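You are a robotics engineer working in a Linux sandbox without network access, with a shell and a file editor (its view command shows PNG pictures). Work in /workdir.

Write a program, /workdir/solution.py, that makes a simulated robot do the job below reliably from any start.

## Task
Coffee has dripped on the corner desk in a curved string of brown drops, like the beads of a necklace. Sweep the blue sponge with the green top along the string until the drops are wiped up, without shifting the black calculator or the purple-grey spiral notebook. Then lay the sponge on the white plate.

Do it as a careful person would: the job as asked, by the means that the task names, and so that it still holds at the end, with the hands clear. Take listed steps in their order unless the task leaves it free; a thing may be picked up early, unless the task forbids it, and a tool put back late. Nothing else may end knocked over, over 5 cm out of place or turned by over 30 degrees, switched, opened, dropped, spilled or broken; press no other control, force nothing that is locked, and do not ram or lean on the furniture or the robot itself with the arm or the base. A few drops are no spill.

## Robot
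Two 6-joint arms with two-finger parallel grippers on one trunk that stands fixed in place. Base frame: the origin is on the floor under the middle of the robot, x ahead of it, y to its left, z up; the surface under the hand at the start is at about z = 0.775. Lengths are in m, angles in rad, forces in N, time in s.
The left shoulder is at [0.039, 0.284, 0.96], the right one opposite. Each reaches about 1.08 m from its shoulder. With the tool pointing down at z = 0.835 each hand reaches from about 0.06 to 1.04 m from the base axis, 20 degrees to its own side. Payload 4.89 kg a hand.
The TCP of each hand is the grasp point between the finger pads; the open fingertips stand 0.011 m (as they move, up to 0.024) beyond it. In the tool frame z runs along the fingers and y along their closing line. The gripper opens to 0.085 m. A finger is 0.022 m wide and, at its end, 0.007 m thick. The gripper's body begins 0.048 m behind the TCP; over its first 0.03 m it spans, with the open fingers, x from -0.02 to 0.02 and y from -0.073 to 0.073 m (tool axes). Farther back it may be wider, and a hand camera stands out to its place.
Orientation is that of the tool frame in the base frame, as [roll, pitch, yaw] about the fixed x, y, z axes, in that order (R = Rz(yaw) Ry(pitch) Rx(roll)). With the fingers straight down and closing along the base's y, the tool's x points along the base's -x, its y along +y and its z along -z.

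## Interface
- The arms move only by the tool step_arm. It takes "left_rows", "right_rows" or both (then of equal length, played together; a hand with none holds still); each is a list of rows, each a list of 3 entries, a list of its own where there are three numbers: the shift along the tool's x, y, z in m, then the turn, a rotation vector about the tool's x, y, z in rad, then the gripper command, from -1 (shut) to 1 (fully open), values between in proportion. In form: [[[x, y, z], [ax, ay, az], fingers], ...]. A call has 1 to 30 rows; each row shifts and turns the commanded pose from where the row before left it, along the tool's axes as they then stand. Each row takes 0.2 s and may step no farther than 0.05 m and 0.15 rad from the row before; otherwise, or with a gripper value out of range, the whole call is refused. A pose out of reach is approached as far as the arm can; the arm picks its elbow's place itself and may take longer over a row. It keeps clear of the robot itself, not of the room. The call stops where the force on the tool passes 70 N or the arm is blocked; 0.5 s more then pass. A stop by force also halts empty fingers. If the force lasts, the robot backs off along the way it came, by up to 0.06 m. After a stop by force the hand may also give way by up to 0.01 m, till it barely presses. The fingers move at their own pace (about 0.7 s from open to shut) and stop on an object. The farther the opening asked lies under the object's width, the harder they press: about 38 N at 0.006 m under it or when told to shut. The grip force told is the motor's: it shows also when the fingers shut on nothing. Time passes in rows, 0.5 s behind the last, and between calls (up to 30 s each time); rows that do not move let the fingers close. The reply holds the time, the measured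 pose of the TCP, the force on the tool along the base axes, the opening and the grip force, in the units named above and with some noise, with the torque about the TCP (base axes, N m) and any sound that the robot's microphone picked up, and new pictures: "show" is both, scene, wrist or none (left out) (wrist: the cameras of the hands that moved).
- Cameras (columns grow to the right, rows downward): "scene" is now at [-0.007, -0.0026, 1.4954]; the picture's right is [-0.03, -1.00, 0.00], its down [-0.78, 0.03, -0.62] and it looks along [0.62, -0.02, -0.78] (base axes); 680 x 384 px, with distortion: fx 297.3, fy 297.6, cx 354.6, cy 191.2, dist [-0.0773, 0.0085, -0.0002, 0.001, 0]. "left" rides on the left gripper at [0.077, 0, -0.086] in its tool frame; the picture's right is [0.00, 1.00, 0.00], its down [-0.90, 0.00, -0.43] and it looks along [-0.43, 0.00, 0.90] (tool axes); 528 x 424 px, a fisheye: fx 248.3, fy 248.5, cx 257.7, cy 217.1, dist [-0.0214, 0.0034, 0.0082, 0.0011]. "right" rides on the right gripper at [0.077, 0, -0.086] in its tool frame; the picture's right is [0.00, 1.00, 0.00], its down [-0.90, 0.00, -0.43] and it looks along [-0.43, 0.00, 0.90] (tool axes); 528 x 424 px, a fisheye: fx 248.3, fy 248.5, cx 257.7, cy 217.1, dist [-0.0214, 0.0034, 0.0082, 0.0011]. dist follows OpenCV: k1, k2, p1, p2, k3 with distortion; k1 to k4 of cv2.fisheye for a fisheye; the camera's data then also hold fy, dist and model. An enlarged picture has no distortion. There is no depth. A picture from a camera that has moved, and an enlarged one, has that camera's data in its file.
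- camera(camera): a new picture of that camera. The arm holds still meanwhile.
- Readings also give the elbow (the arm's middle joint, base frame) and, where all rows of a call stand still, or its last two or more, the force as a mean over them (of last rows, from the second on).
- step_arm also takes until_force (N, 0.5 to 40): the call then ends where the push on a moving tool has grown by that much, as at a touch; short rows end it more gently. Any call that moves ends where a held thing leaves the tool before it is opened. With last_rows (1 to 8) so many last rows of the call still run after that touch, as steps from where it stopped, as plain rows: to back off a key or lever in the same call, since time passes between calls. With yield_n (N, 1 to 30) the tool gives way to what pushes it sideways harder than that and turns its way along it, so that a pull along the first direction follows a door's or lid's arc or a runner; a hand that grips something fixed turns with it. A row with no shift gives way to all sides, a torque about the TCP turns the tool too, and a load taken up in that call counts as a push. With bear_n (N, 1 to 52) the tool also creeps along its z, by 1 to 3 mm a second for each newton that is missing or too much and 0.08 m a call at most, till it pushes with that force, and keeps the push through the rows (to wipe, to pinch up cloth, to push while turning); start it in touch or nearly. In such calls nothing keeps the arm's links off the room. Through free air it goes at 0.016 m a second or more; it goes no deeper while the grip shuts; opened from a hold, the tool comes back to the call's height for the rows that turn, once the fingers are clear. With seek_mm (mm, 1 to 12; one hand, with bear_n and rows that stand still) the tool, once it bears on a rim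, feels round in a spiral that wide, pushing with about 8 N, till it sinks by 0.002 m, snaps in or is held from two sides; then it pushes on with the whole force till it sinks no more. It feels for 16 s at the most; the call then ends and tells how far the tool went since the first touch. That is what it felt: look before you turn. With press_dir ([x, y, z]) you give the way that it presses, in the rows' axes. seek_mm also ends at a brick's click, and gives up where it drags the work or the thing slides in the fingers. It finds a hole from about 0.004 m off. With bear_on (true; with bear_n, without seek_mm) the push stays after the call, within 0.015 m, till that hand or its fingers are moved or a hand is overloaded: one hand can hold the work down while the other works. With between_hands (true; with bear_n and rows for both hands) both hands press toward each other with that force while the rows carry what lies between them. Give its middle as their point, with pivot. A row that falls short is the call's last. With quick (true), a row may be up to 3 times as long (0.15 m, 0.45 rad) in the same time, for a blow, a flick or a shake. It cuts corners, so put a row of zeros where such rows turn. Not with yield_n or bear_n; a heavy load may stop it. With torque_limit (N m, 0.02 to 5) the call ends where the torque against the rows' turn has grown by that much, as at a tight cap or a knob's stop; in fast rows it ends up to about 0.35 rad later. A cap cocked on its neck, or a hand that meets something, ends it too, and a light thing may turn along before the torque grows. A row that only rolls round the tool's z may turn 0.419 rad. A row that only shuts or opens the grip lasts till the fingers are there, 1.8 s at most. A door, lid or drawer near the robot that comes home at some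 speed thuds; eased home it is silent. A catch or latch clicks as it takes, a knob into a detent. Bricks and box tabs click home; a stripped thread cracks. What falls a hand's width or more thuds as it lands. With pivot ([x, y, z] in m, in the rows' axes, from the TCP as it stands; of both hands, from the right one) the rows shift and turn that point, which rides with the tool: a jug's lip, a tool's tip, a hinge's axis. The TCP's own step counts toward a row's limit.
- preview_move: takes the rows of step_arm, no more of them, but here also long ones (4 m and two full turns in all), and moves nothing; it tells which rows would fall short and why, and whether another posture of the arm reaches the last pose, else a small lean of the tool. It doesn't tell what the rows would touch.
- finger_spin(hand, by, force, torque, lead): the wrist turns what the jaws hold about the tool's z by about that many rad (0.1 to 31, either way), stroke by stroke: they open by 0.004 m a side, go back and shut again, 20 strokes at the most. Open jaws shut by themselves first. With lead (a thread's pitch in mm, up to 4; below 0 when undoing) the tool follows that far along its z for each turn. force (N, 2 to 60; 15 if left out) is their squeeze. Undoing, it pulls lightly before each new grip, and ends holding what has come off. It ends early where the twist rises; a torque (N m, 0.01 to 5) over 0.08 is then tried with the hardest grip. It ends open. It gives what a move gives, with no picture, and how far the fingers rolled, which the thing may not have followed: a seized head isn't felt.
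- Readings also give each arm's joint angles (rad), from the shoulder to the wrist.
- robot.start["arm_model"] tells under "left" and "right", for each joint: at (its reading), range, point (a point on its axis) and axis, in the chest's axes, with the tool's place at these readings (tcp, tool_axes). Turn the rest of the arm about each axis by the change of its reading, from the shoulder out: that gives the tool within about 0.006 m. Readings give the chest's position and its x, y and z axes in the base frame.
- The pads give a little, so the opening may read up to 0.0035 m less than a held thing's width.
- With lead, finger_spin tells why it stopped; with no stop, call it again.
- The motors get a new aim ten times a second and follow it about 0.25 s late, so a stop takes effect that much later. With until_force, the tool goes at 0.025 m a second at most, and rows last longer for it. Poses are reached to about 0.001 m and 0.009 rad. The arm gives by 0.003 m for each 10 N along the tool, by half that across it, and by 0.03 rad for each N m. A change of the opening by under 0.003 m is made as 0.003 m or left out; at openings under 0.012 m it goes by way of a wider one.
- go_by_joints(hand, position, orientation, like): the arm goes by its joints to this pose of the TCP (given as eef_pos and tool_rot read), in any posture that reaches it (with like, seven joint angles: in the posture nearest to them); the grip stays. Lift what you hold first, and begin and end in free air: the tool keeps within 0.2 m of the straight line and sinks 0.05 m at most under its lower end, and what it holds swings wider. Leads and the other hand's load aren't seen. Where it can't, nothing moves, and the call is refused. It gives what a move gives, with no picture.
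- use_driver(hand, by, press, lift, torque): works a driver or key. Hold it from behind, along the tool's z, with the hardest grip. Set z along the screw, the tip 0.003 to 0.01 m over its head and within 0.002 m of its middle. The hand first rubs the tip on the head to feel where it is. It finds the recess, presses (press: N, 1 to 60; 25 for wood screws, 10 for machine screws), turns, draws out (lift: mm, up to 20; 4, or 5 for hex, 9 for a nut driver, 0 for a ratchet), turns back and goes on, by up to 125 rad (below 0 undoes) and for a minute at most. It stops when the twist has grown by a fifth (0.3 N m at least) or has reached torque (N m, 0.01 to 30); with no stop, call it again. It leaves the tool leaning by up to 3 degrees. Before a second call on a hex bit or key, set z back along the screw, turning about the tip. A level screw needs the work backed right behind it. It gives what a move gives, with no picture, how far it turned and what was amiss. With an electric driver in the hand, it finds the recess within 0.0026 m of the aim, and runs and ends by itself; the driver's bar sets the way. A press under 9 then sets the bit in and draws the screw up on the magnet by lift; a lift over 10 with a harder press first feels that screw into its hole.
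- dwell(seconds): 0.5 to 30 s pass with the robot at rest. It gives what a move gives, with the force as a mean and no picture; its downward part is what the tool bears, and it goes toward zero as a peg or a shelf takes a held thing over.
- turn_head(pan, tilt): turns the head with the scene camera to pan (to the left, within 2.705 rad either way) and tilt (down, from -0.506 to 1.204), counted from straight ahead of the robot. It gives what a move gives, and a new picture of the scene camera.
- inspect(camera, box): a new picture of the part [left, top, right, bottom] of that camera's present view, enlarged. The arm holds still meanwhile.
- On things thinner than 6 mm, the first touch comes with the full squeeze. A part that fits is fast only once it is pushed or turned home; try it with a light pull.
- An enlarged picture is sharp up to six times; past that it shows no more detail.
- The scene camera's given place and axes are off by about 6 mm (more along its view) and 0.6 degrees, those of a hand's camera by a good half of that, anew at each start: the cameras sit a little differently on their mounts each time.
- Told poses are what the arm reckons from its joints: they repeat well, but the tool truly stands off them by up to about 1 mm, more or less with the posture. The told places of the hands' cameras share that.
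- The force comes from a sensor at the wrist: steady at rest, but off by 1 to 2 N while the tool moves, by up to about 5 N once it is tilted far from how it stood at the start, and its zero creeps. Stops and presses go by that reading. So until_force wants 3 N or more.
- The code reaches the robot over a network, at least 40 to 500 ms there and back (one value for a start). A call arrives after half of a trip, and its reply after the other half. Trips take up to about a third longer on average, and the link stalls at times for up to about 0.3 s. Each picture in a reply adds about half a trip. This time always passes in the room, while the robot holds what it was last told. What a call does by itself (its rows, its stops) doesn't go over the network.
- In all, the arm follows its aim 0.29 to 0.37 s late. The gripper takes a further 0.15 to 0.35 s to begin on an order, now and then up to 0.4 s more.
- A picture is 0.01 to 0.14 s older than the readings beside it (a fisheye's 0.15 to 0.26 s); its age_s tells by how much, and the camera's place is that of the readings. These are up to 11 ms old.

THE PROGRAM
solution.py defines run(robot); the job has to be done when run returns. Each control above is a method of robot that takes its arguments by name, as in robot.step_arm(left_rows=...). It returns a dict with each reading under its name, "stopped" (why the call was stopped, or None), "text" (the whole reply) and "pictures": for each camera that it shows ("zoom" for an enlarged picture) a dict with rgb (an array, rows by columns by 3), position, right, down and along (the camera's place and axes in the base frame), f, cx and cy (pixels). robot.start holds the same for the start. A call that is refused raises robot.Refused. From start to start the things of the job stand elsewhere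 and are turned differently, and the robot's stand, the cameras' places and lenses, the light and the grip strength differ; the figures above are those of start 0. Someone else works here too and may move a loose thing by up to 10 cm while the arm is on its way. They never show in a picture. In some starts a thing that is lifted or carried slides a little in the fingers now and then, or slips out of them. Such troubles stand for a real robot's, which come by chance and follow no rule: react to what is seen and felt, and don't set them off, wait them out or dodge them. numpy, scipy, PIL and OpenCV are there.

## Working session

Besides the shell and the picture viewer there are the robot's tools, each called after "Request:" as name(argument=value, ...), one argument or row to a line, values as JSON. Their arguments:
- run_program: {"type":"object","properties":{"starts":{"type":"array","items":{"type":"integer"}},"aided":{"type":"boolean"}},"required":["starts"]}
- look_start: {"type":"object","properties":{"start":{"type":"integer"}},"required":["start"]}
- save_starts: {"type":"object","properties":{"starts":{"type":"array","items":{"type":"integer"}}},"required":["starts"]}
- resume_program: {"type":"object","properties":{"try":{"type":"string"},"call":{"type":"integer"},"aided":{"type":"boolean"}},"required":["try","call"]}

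Start 0 reads:
clock: 0.0
left_eef_pos: [0.5188, 0.2123, 1.0828]
left_tool_rot: [-3.141, 0.0, 3.141]
left_ft_force: [0.0, 0.0, 0.0]
left_wrist_torque: [0.0, 0.0, 0.0]
left_grip_width: 0.0851
left_grasp_force: 0.1
left_joint angles: [0.155, -0.005, 0.0, 1.73, 1.724, 1.571, 0.157]
left_elbow: [0.0572, 0.4131, 1.385]
right_eef_pos: [0.7, -0.2976, 1.0193]
right_tool_rot: [-3.141, 0.0, -3.141]
right_ft_force: [0.0, 0.0, 0.0]
right_wrist_torque: [0.0, 0.0, 0.0]
right_grip_width: 0.0851
right_grasp_force: 0.0
right_joint angles: [-0.017, 0.379, 0.0, 1.433, 1.812, 1.571, -0.017]
right_elbow: [0.2171, -0.4157, 1.3549]
chest position: [0.0002, -0.0, 0.9601]
chest axes: [[1.0, 0.0, 0.0], [0.0, 1.0, 0.0], [0.0, 0.0, 1.0]]
head pan, tilt: [-0.033, 0.901]
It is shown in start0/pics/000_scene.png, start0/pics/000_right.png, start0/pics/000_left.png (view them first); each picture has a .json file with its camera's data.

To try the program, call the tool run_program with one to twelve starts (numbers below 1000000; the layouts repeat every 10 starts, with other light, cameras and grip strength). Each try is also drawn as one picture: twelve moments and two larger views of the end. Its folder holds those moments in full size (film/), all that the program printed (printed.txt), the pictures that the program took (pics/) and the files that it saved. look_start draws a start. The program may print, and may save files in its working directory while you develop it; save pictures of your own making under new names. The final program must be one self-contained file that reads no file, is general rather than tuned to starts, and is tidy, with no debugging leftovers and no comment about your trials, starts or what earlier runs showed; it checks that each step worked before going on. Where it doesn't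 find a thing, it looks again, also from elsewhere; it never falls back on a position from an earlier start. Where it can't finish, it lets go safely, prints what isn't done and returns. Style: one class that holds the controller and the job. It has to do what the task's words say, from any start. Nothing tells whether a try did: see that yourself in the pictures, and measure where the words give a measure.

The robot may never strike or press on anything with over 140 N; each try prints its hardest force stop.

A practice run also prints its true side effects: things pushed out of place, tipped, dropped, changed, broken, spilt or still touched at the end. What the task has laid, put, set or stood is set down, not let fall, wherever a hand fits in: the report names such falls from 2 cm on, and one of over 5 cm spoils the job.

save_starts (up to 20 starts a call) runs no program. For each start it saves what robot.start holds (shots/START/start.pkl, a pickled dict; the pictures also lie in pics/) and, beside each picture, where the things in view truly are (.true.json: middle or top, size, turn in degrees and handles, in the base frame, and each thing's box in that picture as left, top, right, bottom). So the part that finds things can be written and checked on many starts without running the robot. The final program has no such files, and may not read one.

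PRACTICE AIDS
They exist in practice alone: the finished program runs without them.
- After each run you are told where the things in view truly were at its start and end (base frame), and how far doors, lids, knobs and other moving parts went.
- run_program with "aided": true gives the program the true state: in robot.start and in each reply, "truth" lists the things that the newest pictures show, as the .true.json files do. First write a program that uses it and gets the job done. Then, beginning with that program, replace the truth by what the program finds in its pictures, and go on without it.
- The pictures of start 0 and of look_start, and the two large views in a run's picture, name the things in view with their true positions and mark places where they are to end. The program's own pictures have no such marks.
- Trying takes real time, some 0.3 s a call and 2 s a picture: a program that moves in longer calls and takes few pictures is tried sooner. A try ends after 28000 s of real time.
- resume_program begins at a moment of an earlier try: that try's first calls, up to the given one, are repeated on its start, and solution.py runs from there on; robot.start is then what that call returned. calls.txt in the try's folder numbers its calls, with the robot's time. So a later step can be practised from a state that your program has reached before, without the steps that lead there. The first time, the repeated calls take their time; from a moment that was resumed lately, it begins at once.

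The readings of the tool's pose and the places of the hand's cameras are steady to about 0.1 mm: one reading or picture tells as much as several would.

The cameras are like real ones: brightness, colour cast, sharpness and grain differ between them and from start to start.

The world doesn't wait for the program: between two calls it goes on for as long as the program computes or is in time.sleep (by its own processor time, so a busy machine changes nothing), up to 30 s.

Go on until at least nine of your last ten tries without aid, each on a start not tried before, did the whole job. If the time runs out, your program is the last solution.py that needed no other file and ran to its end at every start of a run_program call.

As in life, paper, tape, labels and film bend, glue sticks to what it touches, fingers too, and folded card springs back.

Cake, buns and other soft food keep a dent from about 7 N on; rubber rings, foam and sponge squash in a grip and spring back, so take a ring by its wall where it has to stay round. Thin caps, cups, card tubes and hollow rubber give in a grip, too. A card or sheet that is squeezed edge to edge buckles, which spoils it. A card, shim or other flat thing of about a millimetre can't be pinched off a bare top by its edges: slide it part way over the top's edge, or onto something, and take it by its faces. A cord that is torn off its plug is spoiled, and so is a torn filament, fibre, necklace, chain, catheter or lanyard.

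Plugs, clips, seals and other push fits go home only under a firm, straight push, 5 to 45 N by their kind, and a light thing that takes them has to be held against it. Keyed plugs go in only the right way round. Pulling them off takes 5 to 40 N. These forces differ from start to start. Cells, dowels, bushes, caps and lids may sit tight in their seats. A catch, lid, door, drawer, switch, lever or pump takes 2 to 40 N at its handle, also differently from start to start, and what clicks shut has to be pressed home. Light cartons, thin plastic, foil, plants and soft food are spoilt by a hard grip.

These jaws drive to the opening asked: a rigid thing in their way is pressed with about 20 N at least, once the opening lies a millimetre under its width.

```bash
cd /workdir; ls -laR . | head -50; cat start0/pics/*.json
```

```text
.:
total 16
drwxr-xr-x  4 agent agent 4096 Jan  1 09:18 .
drwxr-xr-x 22 root  root  4096 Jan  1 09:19 ..
drwxr-xr-x  2 agent agent 4096 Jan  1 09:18 pics
drwxr-xr-x  3 agent agent 4096 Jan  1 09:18 start0

./pics:
total 8
drwxr-xr-x 2 agent agent 4096 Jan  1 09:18 .
drwxr-xr-x 4 agent agent 4096 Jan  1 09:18 ..

./start0:
total 12
drwxr-xr-x 3 agent agent 4096 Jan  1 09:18 .
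drwxr-xr-x 4 agent agent 4096 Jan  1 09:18 ..
drwxr-xr-x 2 agent agent 4096 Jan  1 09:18 pics

./start0/pics:
total 1048
drwxr-xr-x 2 agent agent   4096 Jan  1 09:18 .
drwxr-xr-x 3 agent agent   4096 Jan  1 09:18 ..
-rw-r--r-- 1 agent agent    271 Jan  1  1970 000_left.json
-rw-r--r-- 1 agent agent 313065 Jan  1  1970 000_left.png
-rw-r--r-- 1 agent agent    269 Jan  1  1970 000_right.json
-rw-r--r-- 1 agent agent 335453 Jan  1  1970 000_right.png
-rw-r--r-- 1 agent agent    277 Jan  1  1970 000_scene.json
-rw-r--r-- 1 agent agent 401014 Jan  1  1970 000_scene.png
{"position": [0.4416, 0.2122, 1.1688], "right": [-0.0005, 1.0, 0.0002], "down": [0.9033, 0.0003, 0.4289], "along": [0.4289, 0.0005, -0.9033], "f": 248.3, "cx": 257.7, "cy": 217.1, "fy": 248.5, "dist": [-0.0214, 0.0034, 0.0082, 0.0011], "model": "fisheye", "age_s": 0.208}{"position": [0.624, -0.2973, 1.105], "right": [0.0003, 1.0, 0.001], "down": [0.9034, -0.0008, 0.4289], "along": [0.4289, 0.0007, -0.9034], "f": 248.3, "cx": 257.7, "cy": 217.1, "fy": 248.5, "dist": [-0.0214, 0.0034, 0.0082, 0.0011], "model": "fisheye", "age_s": 0.228}{"position": [-0.007, -0.0026, 1.4954], "right": [-0.0327, -0.9995, 0.0], "down": [-0.7834, 0.0256, -0.621], "along": [0.6207, -0.0203, -0.7838], "f": 297.3, "cx": 354.6, "cy": 191.2, "fy": 297.6, "dist": [-0.0773, 0.0085, -0.0002, 0.001, 0], "model": "radial", "age_s": 0.109}
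```

View /workdir/start0/pics/000_scene.png

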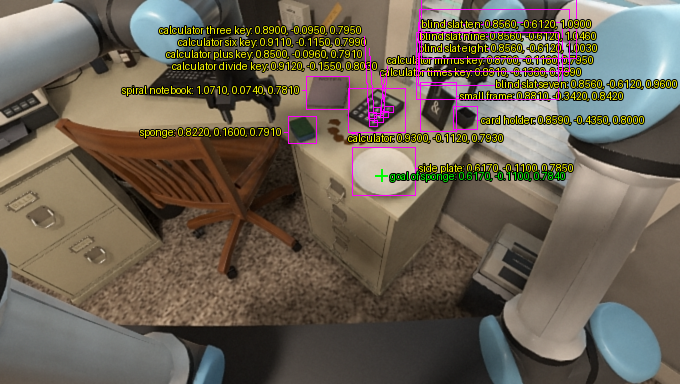

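View /workdir/start0/pics/000_right.png

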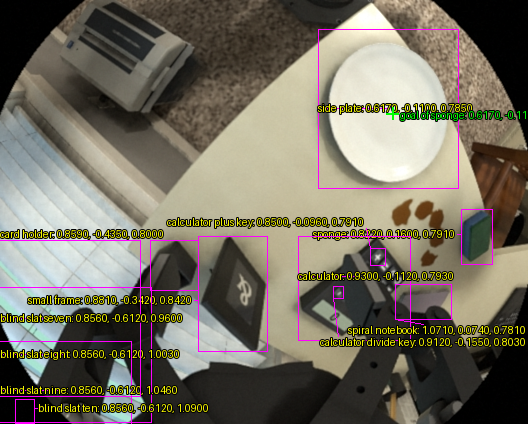

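View /workdir/start0/pics/000_left.png

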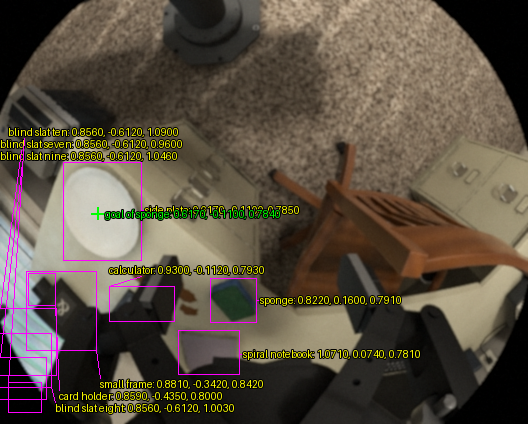

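Request:
save_starts(
  starts=[0,1,2,3,4,5,6,7,8,9,10,11,12,13,14,15,16,17,18,19],
)

```text
shots/0: start.pkl, pics/000_scene.true.json, pics/000_right.true.json, pics/000_left.true.json
shots/1: start.pkl, pics/000_scene.true.json, pics/000_right.true.json, pics/000_left.true.json
shots/2: start.pkl, pics/000_scene.true.json, pics/000_right.true.json, pics/000_left.true.json
shots/3: start.pkl, pics/000_scene.true.json, pics/000_right.true.json, pics/000_left.true.json
shots/4: start.pkl, pics/000_scene.true.json, pics/000_right.true.json, pics/000_left.true.json
shots/5: start.pkl, pics/000_scene.true.json, pics/000_right.true.json, pics/000_left.true.json
shots/6: start.pkl, pics/000_scene.true.json, pics/000_right.true.json, pics/000_left.true.json
shots/7: start.pkl, pics/000_scene.true.json, pics/000_right.true.json, pics/000_left.true.json
shots/8: start.pkl, pics/000_scene.true.json, pics/000_right.true.json, pics/000_left.true.json
shots/9: start.pkl, pics/000_scene.true.json, pics/000_right.true.json, pics/000_left.true.json
shots/10: start.pkl, pics/000_scene.true.json, pics/000_right.true.json, pics/000_left.true.json
shots/11: start.pkl, pics/000_scene.true.json, pics/000_right.true.json, pics/000_left.true.json
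shots/12: start.pkl, pics/000_scene.true.json, pics/000_right.true.json, pics/000_left.true.json
shots/13: start.pkl, pics/000_scene.true.json, pics/000_right.true.json, pics/000_left.true.json
shots/14: start.pkl, pics/000_scene.true.json, pics/000_right.true.json, pics/000_left.true.json
shots/15: start.pkl, pics/000_scene.true.json, pics/000_right.true.json, pics/000_left.true.json
shots/16: start.pkl, pics/000_scene.true.json, pics/000_right.true.json, pics/000_left.true.json
shots/17: start.pkl, pics/000_scene.true.json, pics/000_right.true.json, pics/000_left.true.json
shots/18: start.pkl, pics/000_scene.true.json, pics/000_right.true.json, pics/000_left.true.json
shots/19: start.pkl, pics/000_scene.true.json, pics/000_right.true.json, pics/000_left.true.json
```

```bash
cd /workdir; ls -R shots | head -40; python3 -c "
import pickle
d=pickle.load(open('shots/0/start.pkl','rb'))
for k,v in d.items():
    if k=='pictures':
        for c,p in v.items(): print(c,{a:(b if a!='rgb' else b.shape) for a,b in p.items()})
    else: print(k,v)
"; cat shots/0/pics/*scene.true.json; nproc; python3 -c "import cv2,scipy,numpy;print(cv2.__version__,scipy.__version__,numpy.__version__)"
```

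```text
shots:
0
1
10
11
12
13
14
15
16
17
18
19
2
3
4
5
6
7
8
9

shots/0:
pics
start.pkl

shots/0/pics:
000_left.json
000_left.png
000_left.true.json
000_right.json
000_right.png
000_right.true.json
000_scene.json
000_scene.png
000_scene.true.json

shots/1:
pics
start.pkl
stopped None
text clock: 0.0
left_eef_pos: [0.5188, 0.2123, 1.0828]
left_tool_rot: [-3.141, 0.0, 3.141]
left_ft_force: [0.0, 0.0, 0.0]
left_wrist_torque: [0.0, 0.0, 0.0]
left_grip_width: 0.0851
left_grasp_force: 0.1
left_joint angles: [0.155, -0.005, 0.0, 1.73, 1.724, 1.571, 0.157]
left_elbow: [0.0572, 0.4131, 1.385]
right_eef_pos: [0.7, -0.2976, 1.0193]
right_tool_rot: [-3.141, 0.0, -3.141]
right_ft_force: [0.0, 0.0, 0.0]
right_wrist_torque: [0.0, 0.0, 0.0]
right_grip_width: 0.0851
right_grasp_force: 0.0
right_joint angles: [-0.017, 0.379, 0.0, 1.433, 1.812, 1.571, -0.017]
right_elbow: [0.2171, -0.4157, 1.3549]
chest position: [0.0002, -0.0, 0.9601]
chest axes: [[1.0, 0.0, 0.0], [0.0, 1.0, 0.0], [0.0, 0.0, 1.0]]
head pan, tilt: [-0.033, 0.901]
clock 0.0
left_eef_pos [0.5188, 0.2123, 1.0828]
left_tool_rot [-3.141, 0.0, 3.141]
left_ft_force [0.0, 0.0, 0.0]
left_wrist_torque [0.0, 0.0, 0.0]
left_grip_width 0.0851
left_grasp_force 0.1
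left_joint angles [0.155, -0.005, 0.0, 1.73, 1.724, 1.571, 0.157]
left_elbow [0.0572, 0.4131, 1.385]
right_eef_pos [0.7, -0.2976, 1.0193]
right_tool_rot [-3.141, 0.0, -3.141]
right_ft_force [0.0, 0.0, 0.0]
right_wrist_torque [0.0, 0.0, 0.0]
right_grip_width 0.0851
right_grasp_force 0.0
right_joint angles [-0.017, 0.379, 0.0, 1.433, 1.812, 1.571, -0.017]
right_elbow [0.2171, -0.4157, 1.3549]
chest position [0.0002, -0.0, 0.9601]
chest axes [[1.0, 0.0, 0.0], [0.0, 1.0, 0.0], [0.0, 0.0, 1.0]]
head pan, tilt [-0.033, 0.901]
scene {'position': array([-0.007 , -0.0026,  1.4954]), 'right': array([-0.0327, -0.9995,  0.    ]), 'down': array([-0.7834,  0.0256, -0.621 ]), 'along': array([ 0.6207, -0.0203, -0.7838]), 'f': 297.3, 'cx': 354.6, 'cy': 191.2, 'fy': 297.6, 'dist': array([-0.0773,  0.0085, -0.0002,  0.001 ,  0.    ]), 'model': 'radial', 'age_s': 0.109, 'rgb': (384, 680, 3)}
right {'position': array([ 0.624 , -0.2973,  1.105 ]), 'right': array([3.e-04, 1.e+00, 1.e-03]), 'down': array([ 9.034e-01, -8.000e-04,  4.289e-01]), 'along': array([ 4.289e-01,  7.000e-04, -9.034e-01]), 'f': 248.3, 'cx': 257.7, 'cy': 217.1, 'fy': 248.5, 'dist': array([-0.0214,  0.0034,  0.0082,  0.0011]), 'model': 'fisheye', 'age_s': 0.228, 'rgb': (424, 528, 3)}
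left {'position': array([0.4416, 0.2122, 1.1688]), 'right': array([-5.e-04,  1.e+00,  2.e-04]), 'down': array([9.033e-01, 3.000e-04, 4.289e-01]), 'along': array([ 4.289e-01,  5.000e-04, -9.033e-01]), 'f': 248.3, 'cx': 257.7, 'cy': 217.1, 'fy': 248.5, 'dist': array([-0.0214,  0.0034,  0.0082,  0.0011]), 'model': 'fisheye', 'age_s': 0.208, 'rgb': (424, 528, 3)}
arm_model {'left': {'at': [0.15568, -0.00436, 0.0, 1.72927, 1.72473, 1.57045, 0.15638], 'range': [[-2.96706, 2.96706], [-1.65806, 1.95477], [0.0, 0.0], [0.03491, 2.86234], [-1.15192, 4.76475], [-2.96706, 2.96706], [-3.05433, 3.05433]], 'point': [[0.06, 0.42, 0.0], [0.0386, 0.2837, 0.0], [0.0386, 0.2837, 0.0], [0.0571, 0.4134, 0.425], [0.4398, 0.3533, 0.3648], [0.4201, 0.2279, 0.3648], [0.5188, 0.2123, 0.2648]], 'axis': [[0.0, 0.0, -1.0], [0.155, 0.9879, 0.0], [0.0, 0.0, 0.0], [0.155, 0.9879, 0.0], [-0.155, -0.9879, 0.0], [0.9879, -0.155, -0.0003], [0.0003, 0.0003, 1.0]], 'slides': [False, False, False, False, False, False, False], 'tcp': [0.5188, 0.2123, 0.1227], 'tool_axes': [[-1.0, -0.0008, 0.0003], [-0.0008, 1.0, -0.0003], [-0.0003, -0.0003, -1.0]]}, 'right': {'at': [-0.01798, 0.37874, 0.0, 1.43326, 1.81183, 1.57062, -0.01815], 'range': [[-2.96706, 2.96706], [-1.65806, 1.95477], [0.0, 0.0], [0.03491, 2.86234], [-1.15192, 4.76475], [-2.96706, 2.96706], [-3.05433, 3.05433]], 'point': [[0.06, -0.42, 0.0], [0.0625, -0.282, 0.0], [0.0625, -0.282, 0.0], [0.2172, -0.4158, 0.3949], [0.5978, -0.4227, 0.3012], [0.6001, -0.2957, 0.3012], [0.7001, -0.2975, 0.2012]], 'axis': [[0.0, 0.0, 1.0], [0.0181, 0.9998, 0.0], [0.0, 0.0, 0.0], [0.0181, 0.9998, 0.0], [-0.0181, -0.9998, 0.0], [-0.9998, 0.0181, 0.0002], [-0.0002, 0.0001, -1.0]], 'slides': [False, False, False, False, False, False, False], 'tcp': [0.7, -0.2975, 0.0592], 'tool_axes':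 [[-1.0, -0.0001, 0.0002], [-0.0001, 1.0, 0.0001], [-0.0002, 0.0001, -1.0]]}}
{"time_s": 0.0, "things": [{"name": "sponge", "centre": [0.822, 0.16, 0.791], "corners": [[0.875, 0.153, 0.804], [0.848, 0.207, 0.778], [0.768, 0.166, 0.778], [0.795, 0.113, 0.778]], "top_z": 0.807, "box": [288, 116, 316, 143]}, {"name": "side plate", "centre": [0.617, -0.11, 0.785], "size": [0.2, 0.197, 0.02], "yaw": -110.0, "tilt": 0, "foot_top_z": [0.775, 0.795], "box": [352, 147, 415, 195]}, {"name": "calculator", "centre": [0.93, -0.112, 0.793], "size": [0.136, 0.18, 0.036], "yaw": -134.0, "tilt": 0, "foot_top_z": [0.775, 0.811], "box": [348, 88, 405, 132]}, {"name": "spiral notebook", "centre": [1.071, 0.074, 0.781], "size": [0.15, 0.21, 0.012], "yaw": -95.0, "tilt": 0, "foot_top_z": [0.775, 0.787], "box": [306, 76, 349, 109]}, {"name": "small frame", "centre": [0.881, -0.342, 0.842], "size": [0.116, 0.07, 0.135], "yaw": -150.0, "tilt": 0, "foot_top_z": [0.775, 0.91], "box": [420, 82, 456, 131]}, {"name": "card holder", "centre": [0.859, -0.435, 0.8], "size": [0.06, 0.05, 0.05], "yaw": -150.0, "tilt": 0, "foot_top_z": [0.775, 0.825], "box": [453, 106, 477, 129]}, {"name": "calculator times key", "centre": [0.891, -0.136, 0.799], "handles": [[0.891, -0.135, 0.802]], "moves": "slides", "axis": [0.1, -0.1, -0.99], "now": -0.0, "shut_open": [0.0, 0.003], "box": [380, 111, 388, 117]}, {"name": "calculator divide key", "centre": [0.912, -0.155, 0.803], "handles": [[0.912, -0.155, 0.806]], "moves": "slides", "axis": [0.1, -0.1, -0.99], "now": -0.0, "shut_open": [0.0, 0.003], "box": [384, 106, 393, 112]}, {"name": "calculator minus key", "centre": [0.87, -0.116, 0.795], "handles": [[0.87, -0.116, 0.797]], "moves": "slides", "axis": [0.1, -0.1, -0.99], "now": -0.0, "shut_open": [0.0, 0.003], "box":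 [374, 115, 383, 122]}, {"name": "calculator plus key", "centre": [0.85, -0.096, 0.791], "handles": [[0.849, -0.096, 0.793]], "moves": "slides", "axis": [0.1, -0.1, -0.99], "now": -0.0, "shut_open": [0.0, 0.003], "box": [369, 120, 377, 126]}, {"name": "blind slat eight", "centre": [0.856, -0.612, 1.003], "moves": "turns", "axis": [0.71, 0.71, 0.0], "pivot": [0.856, -0.612, 1.003], "now": 50.0, "shut_open": [0.0, 68.0], "box": [418, 22, 562, 85]}, {"name": "blind slat nine", "centre": [0.856, -0.612, 1.046], "moves": "turns", "axis": [0.71, 0.71, 0.0], "pivot": [0.856, -0.612, 1.046], "now": 50.0, "shut_open": [0.0, 68.0], "box": [419, 9, 569, 71]}, {"name": "calculator six key", "centre": [0.911, -0.115, 0.799], "handles": [[0.911, -0.114, 0.802]], "moves": "slides", "axis": [0.1, -0.1, -0.99], "now": -0.0, "shut_open": [0.0, 0.003], "box": [373, 107, 381, 113]}, {"name": "blind slat seven", "centre": [0.856, -0.612, 0.96], "moves": "turns", "axis": [0.71, 0.71, 0.0], "pivot": [0.856, -0.612, 0.96], "now": 50.0, "shut_open": [0.0, 68.0], "box": [416, 32, 558, 99]}, {"name": "calculator three key", "centre": [0.89, -0.095, 0.795], "handles": [[0.89, -0.095, 0.797]], "moves": "slides", "axis": [0.1, -0.1, -0.99], "now": -0.0, "shut_open": [0.0, 0.003], "box": [368, 112, 376, 118]}, {"name": "blind slat ten", "centre": [0.856, -0.612, 1.09], "moves": "turns", "axis": [0.71, 0.71, 0.0], "pivot": [0.856, -0.612, 1.09], "now": 50.0, "shut_open": [0.0, 68.0], "box": [421, -3, 576, 58]}]}2
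4.12.0 1.16.1 2.3.5
```

```bash
cd /workdir; cat > /tmp/sum.py <<'E'
import pickle,json,cv2,numpy as np
for s in range(20):
    d=pickle.load(open(f'shots/{s}/start.pkl','rb'))
    print('==',s,d['left_eef_pos'],d['left_tool_rot'],d['right_eef_pos'],d['right_tool_rot'],d['chest position'],d['head pan, tilt'])
    seen={}
    for c in ['scene','left','right']:
        for t in json.load(open(f'shots/{s}/pics/000_{c}.true.json'))['things']:
            if 'key' in t['name'] or 'slat' in t['name']: continue
            seen[t['name']]=t
    for n,t in seen.items():
        print('   ',n,{k:v for k,v in t.items() if k not in('name','box','tilt')})
for c in ['scene','left','right']:
  for h in range(2):
    ims=[]
    for s in range(10*h,10*h+10):
        d=pickle.load(open(f'shots/{s}/start.pkl','rb'))
        im=d['pictures'][c]['rgb'][:,:,::-1].copy()
        cv2.putText(im,str(s),(10,30),0,1,(0,0,255),2)
        ims.append(im)
    ims+= [np.zeros_like(im)]*2
    cv2.imwrite(f'/tmp/m_{c}{h}.png',np.vstack([np.hstack(ims[i*3:i*3+3]) for i in range(4)]))
E
python3 /tmp/sum.py
```

```text
== 0 [0.5188, 0.2123, 1.0828] [-3.141, 0.0, 3.141] [0.7, -0.2976, 1.0193] [-3.141, 0.0, -3.141] [0.0002, -0.0, 0.9601] [-0.033, 0.901]
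    sponge {'centre': [0.822, 0.16, 0.791], 'corners': [[0.875, 0.153, 0.804], [0.848, 0.207, 0.778], [0.768, 0.166, 0.778], [0.795, 0.113, 0.778]], 'top_z': 0.807}
    side plate {'centre': [0.617, -0.11, 0.785], 'size': [0.2, 0.197, 0.02], 'yaw': -110.0, 'foot_top_z': [0.775, 0.795]}
    calculator {'centre': [0.93, -0.112, 0.793], 'size': [0.136, 0.18, 0.036], 'yaw': -134.0, 'foot_top_z': [0.775, 0.811]}
    spiral notebook {'centre': [1.071, 0.074, 0.781], 'size': [0.15, 0.21, 0.012], 'yaw': -95.0, 'foot_top_z': [0.775, 0.787]}
    small frame {'centre': [0.881, -0.342, 0.842], 'size': [0.116, 0.07, 0.135], 'yaw': -150.0, 'foot_top_z': [0.775, 0.91]}
    card holder {'centre': [0.859, -0.435, 0.8], 'size': [0.06, 0.05, 0.05], 'yaw': -150.0, 'foot_top_z': [0.775, 0.825]}
== 1 [0.5924, 0.3728, 1.0699] [-3.141, -0.002, -3.14] [0.6118, -0.229, 1.0834] [-3.142, 0.0, -3.141] [-0.0001, -0.0, 0.96] [-0.269, 0.724]
    sponge {'centre': [0.878, 0.262, 0.791], 'corners': [[0.9, 0.212, 0.778], [0.932, 0.263, 0.778], [0.857, 0.311, 0.792], [0.824, 0.261, 0.778]], 'top_z': 0.807}
    side plate {'centre': [0.624, -0.153, 0.785], 'size': [0.2, 0.197, 0.02], 'yaw': 7.0, 'foot_top_z': [0.775, 0.795]}
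    calculator {'centre': [0.942, -0.109, 0.793], 'size': [0.136, 0.18, 0.036], 'yaw': 41.0, 'foot_top_z': [0.775, 0.811]}
    spiral notebook {'centre': [1.001, 0.127, 0.781], 'size': [0.15, 0.21, 0.012], 'yaw': -21.0, 'foot_top_z': [0.775, 0.787]}
    small frame {'centre': [0.81, -0.271, 0.842], 'size': [0.116, 0.07, 0.135], 'yaw': -150.0, 'foot_top_z': [0.775, 0.91]}
    card holder {'centre': [0.788, -0.364, 0.8], 'size': [0.06, 0.05, 0.05], 'yaw': -150.0, 'foot_top_z': [0.775, 0.825]}
== 2 [0.661, 0.2707, 1.0542] [3.141, 0.0, 3.142] [0.5463, -0.1243, 1.0622] [3.14, 0.0, 3.141] [-0.0, -0.0001, 0.96] [-0.073, 0.702]
    sponge {'centre': [0.918, 0.223, 0.791], 'corners': [[0.965, 0.195, 0.792], [0.962, 0.255, 0.804], [0.872, 0.25, 0.778], [0.875, 0.191, 0.778]], 'top_z': 0.807}
    side plate {'centre': [0.599, -0.098, 0.785], 'size': [0.2, 0.197, 0.02], 'yaw': 149.0, 'foot_top_z': [0.775, 0.795]}
    calculator {'centre': [1.024, -0.085, 0.793], 'size': [0.136, 0.18, 0.036], 'yaw': -128.0, 'foot_top_z': [0.775, 0.811]}
    spiral notebook {'centre': [1.085, 0.124, 0.781], 'size': [0.15, 0.21, 0.012], 'yaw': -147.0, 'foot_top_z': [0.775, 0.787]}
    small frame {'centre': [0.845, -0.306, 0.842], 'size': [0.116, 0.07, 0.135], 'yaw': -150.0, 'foot_top_z': [0.775, 0.91]}
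== 3 [0.6072, 0.3329, 1.0002] [-3.142, 0.0, -3.141] [0.5058, -0.2417, 1.0777] [3.142, 0.0, -3.141] [-0.0001, -0.0, 0.9601] [0.075, 0.895]
    sponge {'centre': [0.877, 0.228, 0.791], 'corners': [[0.893, 0.176, 0.778], [0.918, 0.263, 0.778], [0.86, 0.279, 0.792], [0.836, 0.193, 0.804]], 'top_z': 0.807}
    side plate {'centre': [0.737, -0.184, 0.785], 'size': [0.2, 0.197, 0.02], 'yaw': 83.0, 'foot_top_z': [0.775, 0.795]}
    calculator {'centre': [1.016, -0.103, 0.793], 'size': [0.136, 0.18, 0.036], 'yaw': -52.0, 'foot_top_z': [0.775, 0.811]}
    spiral notebook {'centre': [1.165, 0.154, 0.781], 'size': [0.15, 0.21, 0.012], 'yaw': 111.0, 'foot_top_z': [0.775, 0.787]}
== 4 [0.6017, 0.3125, 1.0582] [3.142, 0.0, -3.14] [0.6271, -0.1836, 0.9848] [3.142, 0.002, -3.141] [-0.0, -0.0, 0.96] [0.197, 0.682]
    sponge {'centre': [0.853, 0.175, 0.791], 'corners': [[0.907, 0.168, 0.804], [0.88, 0.222, 0.778], [0.8, 0.181, 0.778], [0.827, 0.128, 0.778]], 'top_z': 0.807}
    side plate {'centre': [0.684, -0.138, 0.785], 'size': [0.2, 0.197, 0.02], 'yaw': -118.0, 'foot_top_z': [0.775, 0.795]}
    calculator {'centre': [0.988, -0.03, 0.793], 'size': [0.136, 0.18, 0.036], 'yaw': -37.0, 'foot_top_z': [0.775, 0.811]}
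    spiral notebook {'centre': [1.137, 0.11, 0.781], 'size': [0.15, 0.21, 0.012], 'yaw': -119.0, 'foot_top_z': [0.775, 0.787]}
    small frame {'centre': [0.881, -0.342, 0.842], 'size': [0.116, 0.07, 0.135], 'yaw': -150.0, 'foot_top_z': [0.775, 0.91]}
    card holder {'centre': [0.859, -0.435, 0.8], 'size': [0.06, 0.05, 0.05], 'yaw': -150.0, 'foot_top_z': [0.775, 0.825]}
    right pedestal top drawer {'centre': [0.781, -0.077, 0.619], 'handles': [[0.645, 0.059, 0.603]], 'moves': 'slides', 'axis': [-0.71, 0.71, 0.0], 'now': 0.0, 'shut_open': [0.0, 0.332]}
== 5 [0.5233, 0.2009, 1.0844] [3.142, 0.0, 3.142] [0.6848, -0.2823, 1.0037] [3.141, 0.002, -3.14] [0.0001, 0.0, 0.96] [-0.367, 0.616]
    sponge {'centre': [0.95, 0.133, 0.791], 'corners': [[0.95, 0.079, 0.792], [1.0, 0.154, 0.804], [0.95, 0.187, 0.778], [0.901, 0.113, 0.778]], 'top_z': 0.807}
    side plate {'centre': [0.762, -0.176, 0.785], 'size': [0.2, 0.197, 0.02], 'yaw': -152.0, 'foot_top_z': [0.775, 0.795]}
    calculator {'centre': [1.064, -0.194, 0.793], 'size': [0.136, 0.18, 0.036], 'yaw': -135.0, 'foot_top_z': [0.775, 0.811]}
    spiral notebook {'centre': [1.104, 0.026, 0.781], 'size': [0.15, 0.21, 0.012], 'yaw': -145.0, 'foot_top_z': [0.775, 0.787]}
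    small frame {'centre': [0.952, -0.342, 0.842], 'size': [0.116, 0.07, 0.135], 'yaw': -150.0, 'foot_top_z': [0.775, 0.91]}
    card holder {'centre': [0.93, -0.435, 0.8], 'size': [0.06, 0.05, 0.05], 'yaw': -150.0, 'foot_top_z': [0.775, 0.825]}
== 6 [0.6084, 0.293, 1.0216] [3.142, 0.0, -3.141] [0.5843, -0.2031, 1.0478] [3.142, 0.0, -3.141] [-0.0001, 0.0, 0.9601] [-0.15, 0.777]
    sponge {'centre': [0.765, 0.195, 0.791], 'corners': [[0.762, 0.141, 0.792], [0.816, 0.213, 0.778], [0.768, 0.249, 0.792], [0.714, 0.178, 0.804]], 'top_z': 0.807}
    side plate {'centre': [0.613, -0.076, 0.785], 'size': [0.2, 0.197, 0.02], 'yaw': -167.0, 'foot_top_z': [0.775, 0.795]}
    calculator {'centre': [0.987, -0.016, 0.793], 'size': [0.136, 0.18, 0.036], 'yaw': 141.0, 'foot_top_z': [0.775, 0.811]}
    spiral notebook {'centre': [1.129, 0.189, 0.781], 'size': [0.15, 0.21, 0.012], 'yaw': -91.0, 'foot_top_z': [0.775, 0.787]}
    small frame {'centre': [0.881, -0.271, 0.842], 'size': [0.116, 0.07, 0.135], 'yaw': -150.0, 'foot_top_z': [0.775, 0.91]}
    card holder {'centre': [0.859, -0.364, 0.8], 'size': [0.06, 0.05, 0.05], 'yaw': -150.0, 'foot_top_z': [0.775, 0.825]}
== 7 [0.6271, 0.2827, 0.987] [-3.142, 0.0, 3.141] [0.5112, -0.2301, 1.07] [3.141, 0.0, -3.142] [0.0, 0.0001, 0.9598] [-0.208, 0.942]
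    sponge {'centre': [0.94, 0.206, 0.791], 'corners': [[0.994, 0.204, 0.792], [0.963, 0.255, 0.778], [0.887, 0.209, 0.778], [0.918, 0.158, 0.778]], 'top_z': 0.807}
    side plate {'centre': [0.721, -0.194, 0.785], 'size': [0.2, 0.197, 0.02], 'yaw': 16.0, 'foot_top_z': [0.775, 0.795]}
    calculator {'centre': [1.095, -0.112, 0.793], 'size': [0.136, 0.18, 0.036], 'yaw': 171.0, 'foot_top_z': [0.775, 0.811]}
    spiral notebook {'centre': [1.191, 0.162, 0.781], 'size': [0.15, 0.21, 0.012], 'yaw': 47.0, 'foot_top_z': [0.775, 0.787]}
== 8 [0.5779, 0.1853, 1.0022] [3.142, 0.0, 3.142] [0.5677, -0.2066, 1.0246] [-3.142, 0.002, -3.14] [0.0001, -0.0001, 0.96] [-0.005, 0.764]
    sponge {'centre': [0.904, 0.145, 0.791], 'corners': [[0.951, 0.118, 0.778], [0.911, 0.198, 0.804], [0.857, 0.171, 0.778], [0.898, 0.091, 0.778]], 'top_z': 0.807}
    side plate {'centre': [0.662, -0.226, 0.785], 'size': [0.2, 0.197, 0.02], 'yaw': -58.0, 'foot_top_z': [0.775, 0.795]}
    calculator {'centre': [1.053, -0.083, 0.793], 'size': [0.136, 0.18, 0.036], 'yaw': 128.0, 'foot_top_z': [0.775, 0.811]}
    spiral notebook {'centre': [1.138, 0.105, 0.781], 'size': [0.15, 0.21, 0.012], 'yaw': 51.0, 'foot_top_z': [0.775, 0.787]}
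    small frame {'centre': [0.916, -0.377, 0.842], 'size': [0.116, 0.07, 0.135], 'yaw': -150.0, 'foot_top_z': [0.775, 0.91]}
== 9 [0.5961, 0.2591, 1.0615] [-3.141, 0.0, -3.141] [0.5128, -0.2273, 1.0896] [-3.141, 0.0, 3.142] [-0.0001, -0.0, 0.9599] [0.276, 0.862]
    sponge {'centre': [0.886, 0.202, 0.791], 'corners': [[0.878, 0.148, 0.778], [0.938, 0.215, 0.792], [0.894, 0.255, 0.778], [0.834, 0.188, 0.778]], 'top_z': 0.807}
    side plate {'centre': [0.711, -0.207, 0.785], 'size': [0.2, 0.197, 0.02], 'yaw': 42.0, 'foot_top_z': [0.775, 0.795]}
    calculator {'centre': [0.977, -0.088, 0.793], 'size': [0.136, 0.18, 0.036], 'yaw': -137.0, 'foot_top_z': [0.775, 0.811]}
    spiral notebook {'centre': [1.101, 0.084, 0.781], 'size': [0.15, 0.21, 0.012], 'yaw': 0.0, 'foot_top_z': [0.775, 0.787]}
== 10 [0.5795, 0.3015, 1.0208] [-3.142, 0.0, 3.142] [0.5315, -0.1783, 1.0161] [-3.141, 0.0, 3.142] [0.0001, 0.0001, 0.96] [0.094, 0.67]
    sponge {'centre': [0.822, 0.16, 0.791], 'corners': [[0.875, 0.153, 0.804], [0.848, 0.207, 0.778], [0.768, 0.166, 0.778], [0.795, 0.113, 0.778]], 'top_z': 0.807}
    side plate {'centre': [0.617, -0.11, 0.785], 'size': [0.2, 0.197, 0.02], 'yaw': -110.0, 'foot_top_z': [0.775, 0.795]}
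    calculator {'centre': [0.93, -0.112, 0.793], 'size': [0.136, 0.18, 0.036], 'yaw': -134.0, 'foot_top_z': [0.775, 0.811]}
    spiral notebook {'centre': [1.071, 0.074, 0.781], 'size': [0.15, 0.21, 0.012], 'yaw': -95.0, 'foot_top_z': [0.775, 0.787]}
    small frame {'centre': [0.881, -0.342, 0.842], 'size': [0.116, 0.07, 0.135], 'yaw': -150.0, 'foot_top_z': [0.775, 0.91]}
== 11 [0.6489, 0.4169, 1.0566] [3.14, 0.0, 3.141] [0.5758, -0.2362, 1.0364] [3.14, -0.002, -3.137] [-0.0001, -0.0003, 0.9601] [-0.094, 0.702]
    sponge {'centre': [0.878, 0.262, 0.791], 'corners': [[0.9, 0.212, 0.778], [0.932, 0.262, 0.778], [0.857, 0.311, 0.792], [0.824, 0.261, 0.778]], 'top_z': 0.807}
    side plate {'centre': [0.624, -0.153, 0.785], 'size': [0.2, 0.197, 0.02], 'yaw': 7.0, 'foot_top_z': [0.775, 0.795]}
    calculator {'centre': [0.942, -0.109, 0.793], 'size': [0.136, 0.18, 0.036], 'yaw': 40.0, 'foot_top_z': [0.775, 0.811]}
    spiral notebook {'centre': [1.001, 0.127, 0.781], 'size': [0.15, 0.21, 0.012], 'yaw': -21.0, 'foot_top_z': [0.775, 0.787]}
    small frame {'centre': [0.81, -0.271, 0.842], 'size': [0.116, 0.07, 0.135], 'yaw': -150.0, 'foot_top_z': [0.775, 0.91]}
    card holder {'centre': [0.788, -0.364, 0.8], 'size': [0.06, 0.05, 0.05], 'yaw': -150.0, 'foot_top_z': [0.775, 0.825]}
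== 12 [0.5195, 0.3334, 1.0865] [-3.142, 0.001, -3.14] [0.5271, -0.191, 1.013] [3.141, 0.0, -3.141] [0.0001, 0.0001, 0.96] [-0.176, 0.944]
    sponge {'centre': [0.919, 0.223, 0.791], 'corners': [[0.965, 0.195, 0.792], [0.962, 0.255, 0.804], [0.872, 0.25, 0.778], [0.875, 0.19, 0.778]], 'top_z': 0.807}
    side plate {'centre': [0.599, -0.098, 0.785], 'size': [0.2, 0.197, 0.02], 'yaw': 149.0, 'foot_top_z': [0.775, 0.795]}
    calculator {'centre': [1.024, -0.085, 0.793], 'size': [0.136, 0.18, 0.036], 'yaw': -128.0, 'foot_top_z': [0.775, 0.811]}
    spiral notebook {'centre': [1.085, 0.124, 0.781], 'size': [0.15, 0.21, 0.012], 'yaw': -147.0, 'foot_top_z': [0.775, 0.787]}
    small frame {'centre': [0.845, -0.306, 0.842], 'size': [0.116, 0.07, 0.135], 'yaw': -150.0, 'foot_top_z': [0.775, 0.91]}
    card holder {'centre': [0.824, -0.4, 0.8], 'size': [0.06, 0.05, 0.05], 'yaw': -150.0, 'foot_top_z': [0.775, 0.825]}
== 13 [0.6081, 0.2187, 1.0254] [-3.142, 0.0, -3.142] [0.6665, -0.283, 1.0869] [-3.142, 0.0, 3.141] [-0.0, 0.0, 0.9601] [0.138, 0.648]
    sponge {'centre': [0.877, 0.228, 0.791], 'corners': [[0.893, 0.176, 0.778], [0.918, 0.263, 0.778], [0.86, 0.279, 0.792], [0.836, 0.193, 0.804]], 'top_z': 0.807}
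    side plate {'centre': [0.737, -0.184, 0.785], 'size': [0.2, 0.197, 0.02], 'yaw': 83.0, 'foot_top_z': [0.775, 0.795]}
    calculator {'centre': [1.016, -0.103, 0.793], 'size': [0.136, 0.18, 0.036], 'yaw': -52.0, 'foot_top_z': [0.775, 0.811]}
    spiral notebook {'centre': [1.165, 0.154, 0.781], 'size': [0.15, 0.21, 0.012], 'yaw': 111.0, 'foot_top_z': [0.775, 0.787]}
    small frame {'centre': [0.916, -0.306, 0.842], 'size': [0.116, 0.07, 0.135], 'yaw': -150.0, 'foot_top_z': [0.775, 0.91]}
    card holder {'centre': [0.894, -0.4, 0.8], 'size': [0.06, 0.05, 0.05], 'yaw': -150.0, 'foot_top_z': [0.775, 0.825]}
== 14 [0.5247, 0.1967, 1.0856] [3.141, 0.0, 3.141] [0.6894, -0.2037, 1.0139] [3.141, 0.0, -3.141] [0.0001, -0.0, 0.9599] [-0.328, 0.677]
    sponge {'centre': [0.853, 0.175, 0.791], 'corners': [[0.907, 0.168, 0.804], [0.88, 0.222, 0.778], [0.8, 0.181, 0.778], [0.827, 0.128, 0.778]], 'top_z': 0.807}
    side plate {'centre': [0.684, -0.138, 0.785], 'size': [0.2, 0.197, 0.02], 'yaw': -118.0, 'foot_top_z': [0.775, 0.795]}
    calculator {'centre': [0.988, -0.03, 0.793], 'size': [0.136, 0.18, 0.036], 'yaw': -37.0, 'foot_top_z': [0.775, 0.811]}
    spiral notebook {'centre': [1.137, 0.11, 0.781], 'size': [0.15, 0.21, 0.012], 'yaw': -119.0, 'foot_top_z': [0.775, 0.787]}
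    small frame {'centre': [0.881, -0.342, 0.842], 'size': [0.116, 0.07, 0.135], 'yaw': -150.0, 'foot_top_z': [0.775, 0.91]}
    card holder {'centre': [0.859, -0.435, 0.8], 'size': [0.06, 0.05, 0.05], 'yaw': -150.0, 'foot_top_z': [0.775, 0.825]}
== 15 [0.5268, 0.1895, 1.0557] [-3.14, -0.002, -3.141] [0.5134, -0.2252, 1.0475] [3.142, 0.0, -3.142] [-0.0001, 0.0, 0.9602] [-0.365, 0.73]
    sponge {'centre': [0.95, 0.133, 0.791], 'corners': [[0.95, 0.079, 0.792], [1.0, 0.154, 0.804], [0.95, 0.187, 0.778], [0.901, 0.112, 0.778]], 'top_z': 0.807}
    side plate {'centre': [0.762, -0.176, 0.785], 'size': [0.2, 0.197, 0.02], 'yaw': -152.0, 'foot_top_z': [0.775, 0.795]}
    calculator {'centre': [1.064, -0.194, 0.793], 'size': [0.136, 0.18, 0.036], 'yaw': -135.0, 'foot_top_z': [0.775, 0.811]}
    spiral notebook {'centre': [1.104, 0.026, 0.781], 'size': [0.15, 0.21, 0.012], 'yaw': -145.0, 'foot_top_z': [0.775, 0.787]}
== 16 [0.5109, 0.2317, 0.9956] [3.142, 0.002, 3.142] [0.5321, -0.1769, 1.0536] [3.142, 0.0, 3.141] [-0.0, -0.0001, 0.96] [-0.244, 0.873]
    sponge {'centre': [0.765, 0.195, 0.791], 'corners': [[0.762, 0.141, 0.792], [0.816, 0.213, 0.778], [0.768, 0.249, 0.792], [0.714, 0.178, 0.804]], 'top_z': 0.807}
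    side plate {'centre': [0.613, -0.076, 0.785], 'size': [0.2, 0.197, 0.02], 'yaw': -167.0, 'foot_top_z': [0.775, 0.795]}
    calculator {'centre': [0.987, -0.016, 0.793], 'size': [0.136, 0.18, 0.036], 'yaw': 141.0, 'foot_top_z': [0.775, 0.811]}
    spiral notebook {'centre': [1.129, 0.189, 0.781], 'size': [0.15, 0.21, 0.012], 'yaw': -91.0, 'foot_top_z': [0.775, 0.787]}
    small frame {'centre': [0.881, -0.271, 0.842], 'size': [0.116, 0.07, 0.135], 'yaw': -150.0, 'foot_top_z': [0.775, 0.91]}
== 17 [0.3786, 0.6244, 1.0571] [-3.142, 0.0, -3.142] [0.5315, -0.1773, 1.0366] [3.142, 0.0, -3.142] [-0.0001, -0.0001, 0.9599] [-0.049, 0.965]
    sponge {'centre': [0.94, 0.206, 0.791], 'corners': [[0.994, 0.204, 0.792], [0.963, 0.255, 0.778], [0.887, 0.209, 0.778], [0.918, 0.158, 0.778]], 'top_z': 0.807}
    side plate {'centre': [0.721, -0.194, 0.785], 'size': [0.2, 0.197, 0.02], 'yaw': 16.0, 'foot_top_z': [0.775, 0.795]}
    calculator {'centre': [1.095, -0.112, 0.793], 'size': [0.136, 0.18, 0.036], 'yaw': 171.0, 'foot_top_z': [0.775, 0.811]}
    spiral notebook {'centre': [1.191, 0.162, 0.781], 'size': [0.15, 0.21, 0.012], 'yaw': 47.0, 'foot_top_z': [0.775, 0.787]}
    small frame {'centre': [0.916, -0.306, 0.842], 'size': [0.116, 0.07, 0.135], 'yaw': -150.0, 'foot_top_z': [0.775, 0.91]}
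== 18 [0.5757, 0.258, 1.0443] [-3.142, 0.0, -3.142] [0.5711, -0.2064, 1.0717] [-3.141, -0.002, 3.141] [-0.0001, 0.0, 0.96] [0.061, 0.682]
    sponge {'centre': [0.904, 0.145, 0.791], 'corners': [[0.951, 0.118, 0.778], [0.911, 0.198, 0.804], [0.857, 0.171, 0.778], [0.898, 0.091, 0.778]], 'top_z': 0.807}
    side plate {'centre': [0.662, -0.226, 0.785], 'size': [0.2, 0.197, 0.02], 'yaw': -58.0, 'foot_top_z': [0.775, 0.795]}
    calculator {'centre': [1.053, -0.083, 0.793], 'size': [0.136, 0.18, 0.036], 'yaw': 128.0, 'foot_top_z': [0.775, 0.811]}
    spiral notebook {'centre': [1.138, 0.105, 0.781], 'size': [0.15, 0.21, 0.012], 'yaw': 51.0, 'foot_top_z': [0.775, 0.787]}
    small frame {'centre': [0.916, -0.377, 0.842], 'size': [0.116, 0.07, 0.135], 'yaw': -150.0, 'foot_top_z': [0.775, 0.91]}
== 19 [0.7049, 0.3255, 1.0312] [3.141, -0.002, -3.141] [0.6918, -0.2851, 1.0433] [-3.141, 0.0, 3.141] [-0.0001, -0.0001, 0.9598] [-0.152, 0.887]
    sponge {'centre': [0.886, 0.202, 0.791], 'corners': [[0.878, 0.148, 0.778], [0.938, 0.215, 0.792], [0.894, 0.255, 0.778], [0.834, 0.188, 0.778]], 'top_z': 0.807}
    side plate {'centre': [0.711, -0.207, 0.785], 'size': [0.2, 0.197, 0.02], 'yaw': 42.0, 'foot_top_z': [0.775, 0.795]}
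    calculator {'centre': [0.977, -0.088, 0.793], 'size': [0.136, 0.18, 0.036], 'yaw': -137.0, 'foot_top_z': [0.775, 0.811]}
    spiral notebook {'centre': [1.101, 0.084, 0.781], 'size': [0.15, 0.21, 0.012], 'yaw': 0.0, 'foot_top_z': [0.775, 0.787]}
    small frame {'centre': [0.916, -0.306, 0.842], 'size': [0.116, 0.07, 0.135], 'yaw': -150.0, 'foot_top_z': [0.775, 0.91]}
    card holder {'centre': [0.894, -0.4, 0.8], 'size': [0.06, 0.05, 0.05], 'yaw': -150.0, 'foot_top_z': [0.775, 0.825]}
```

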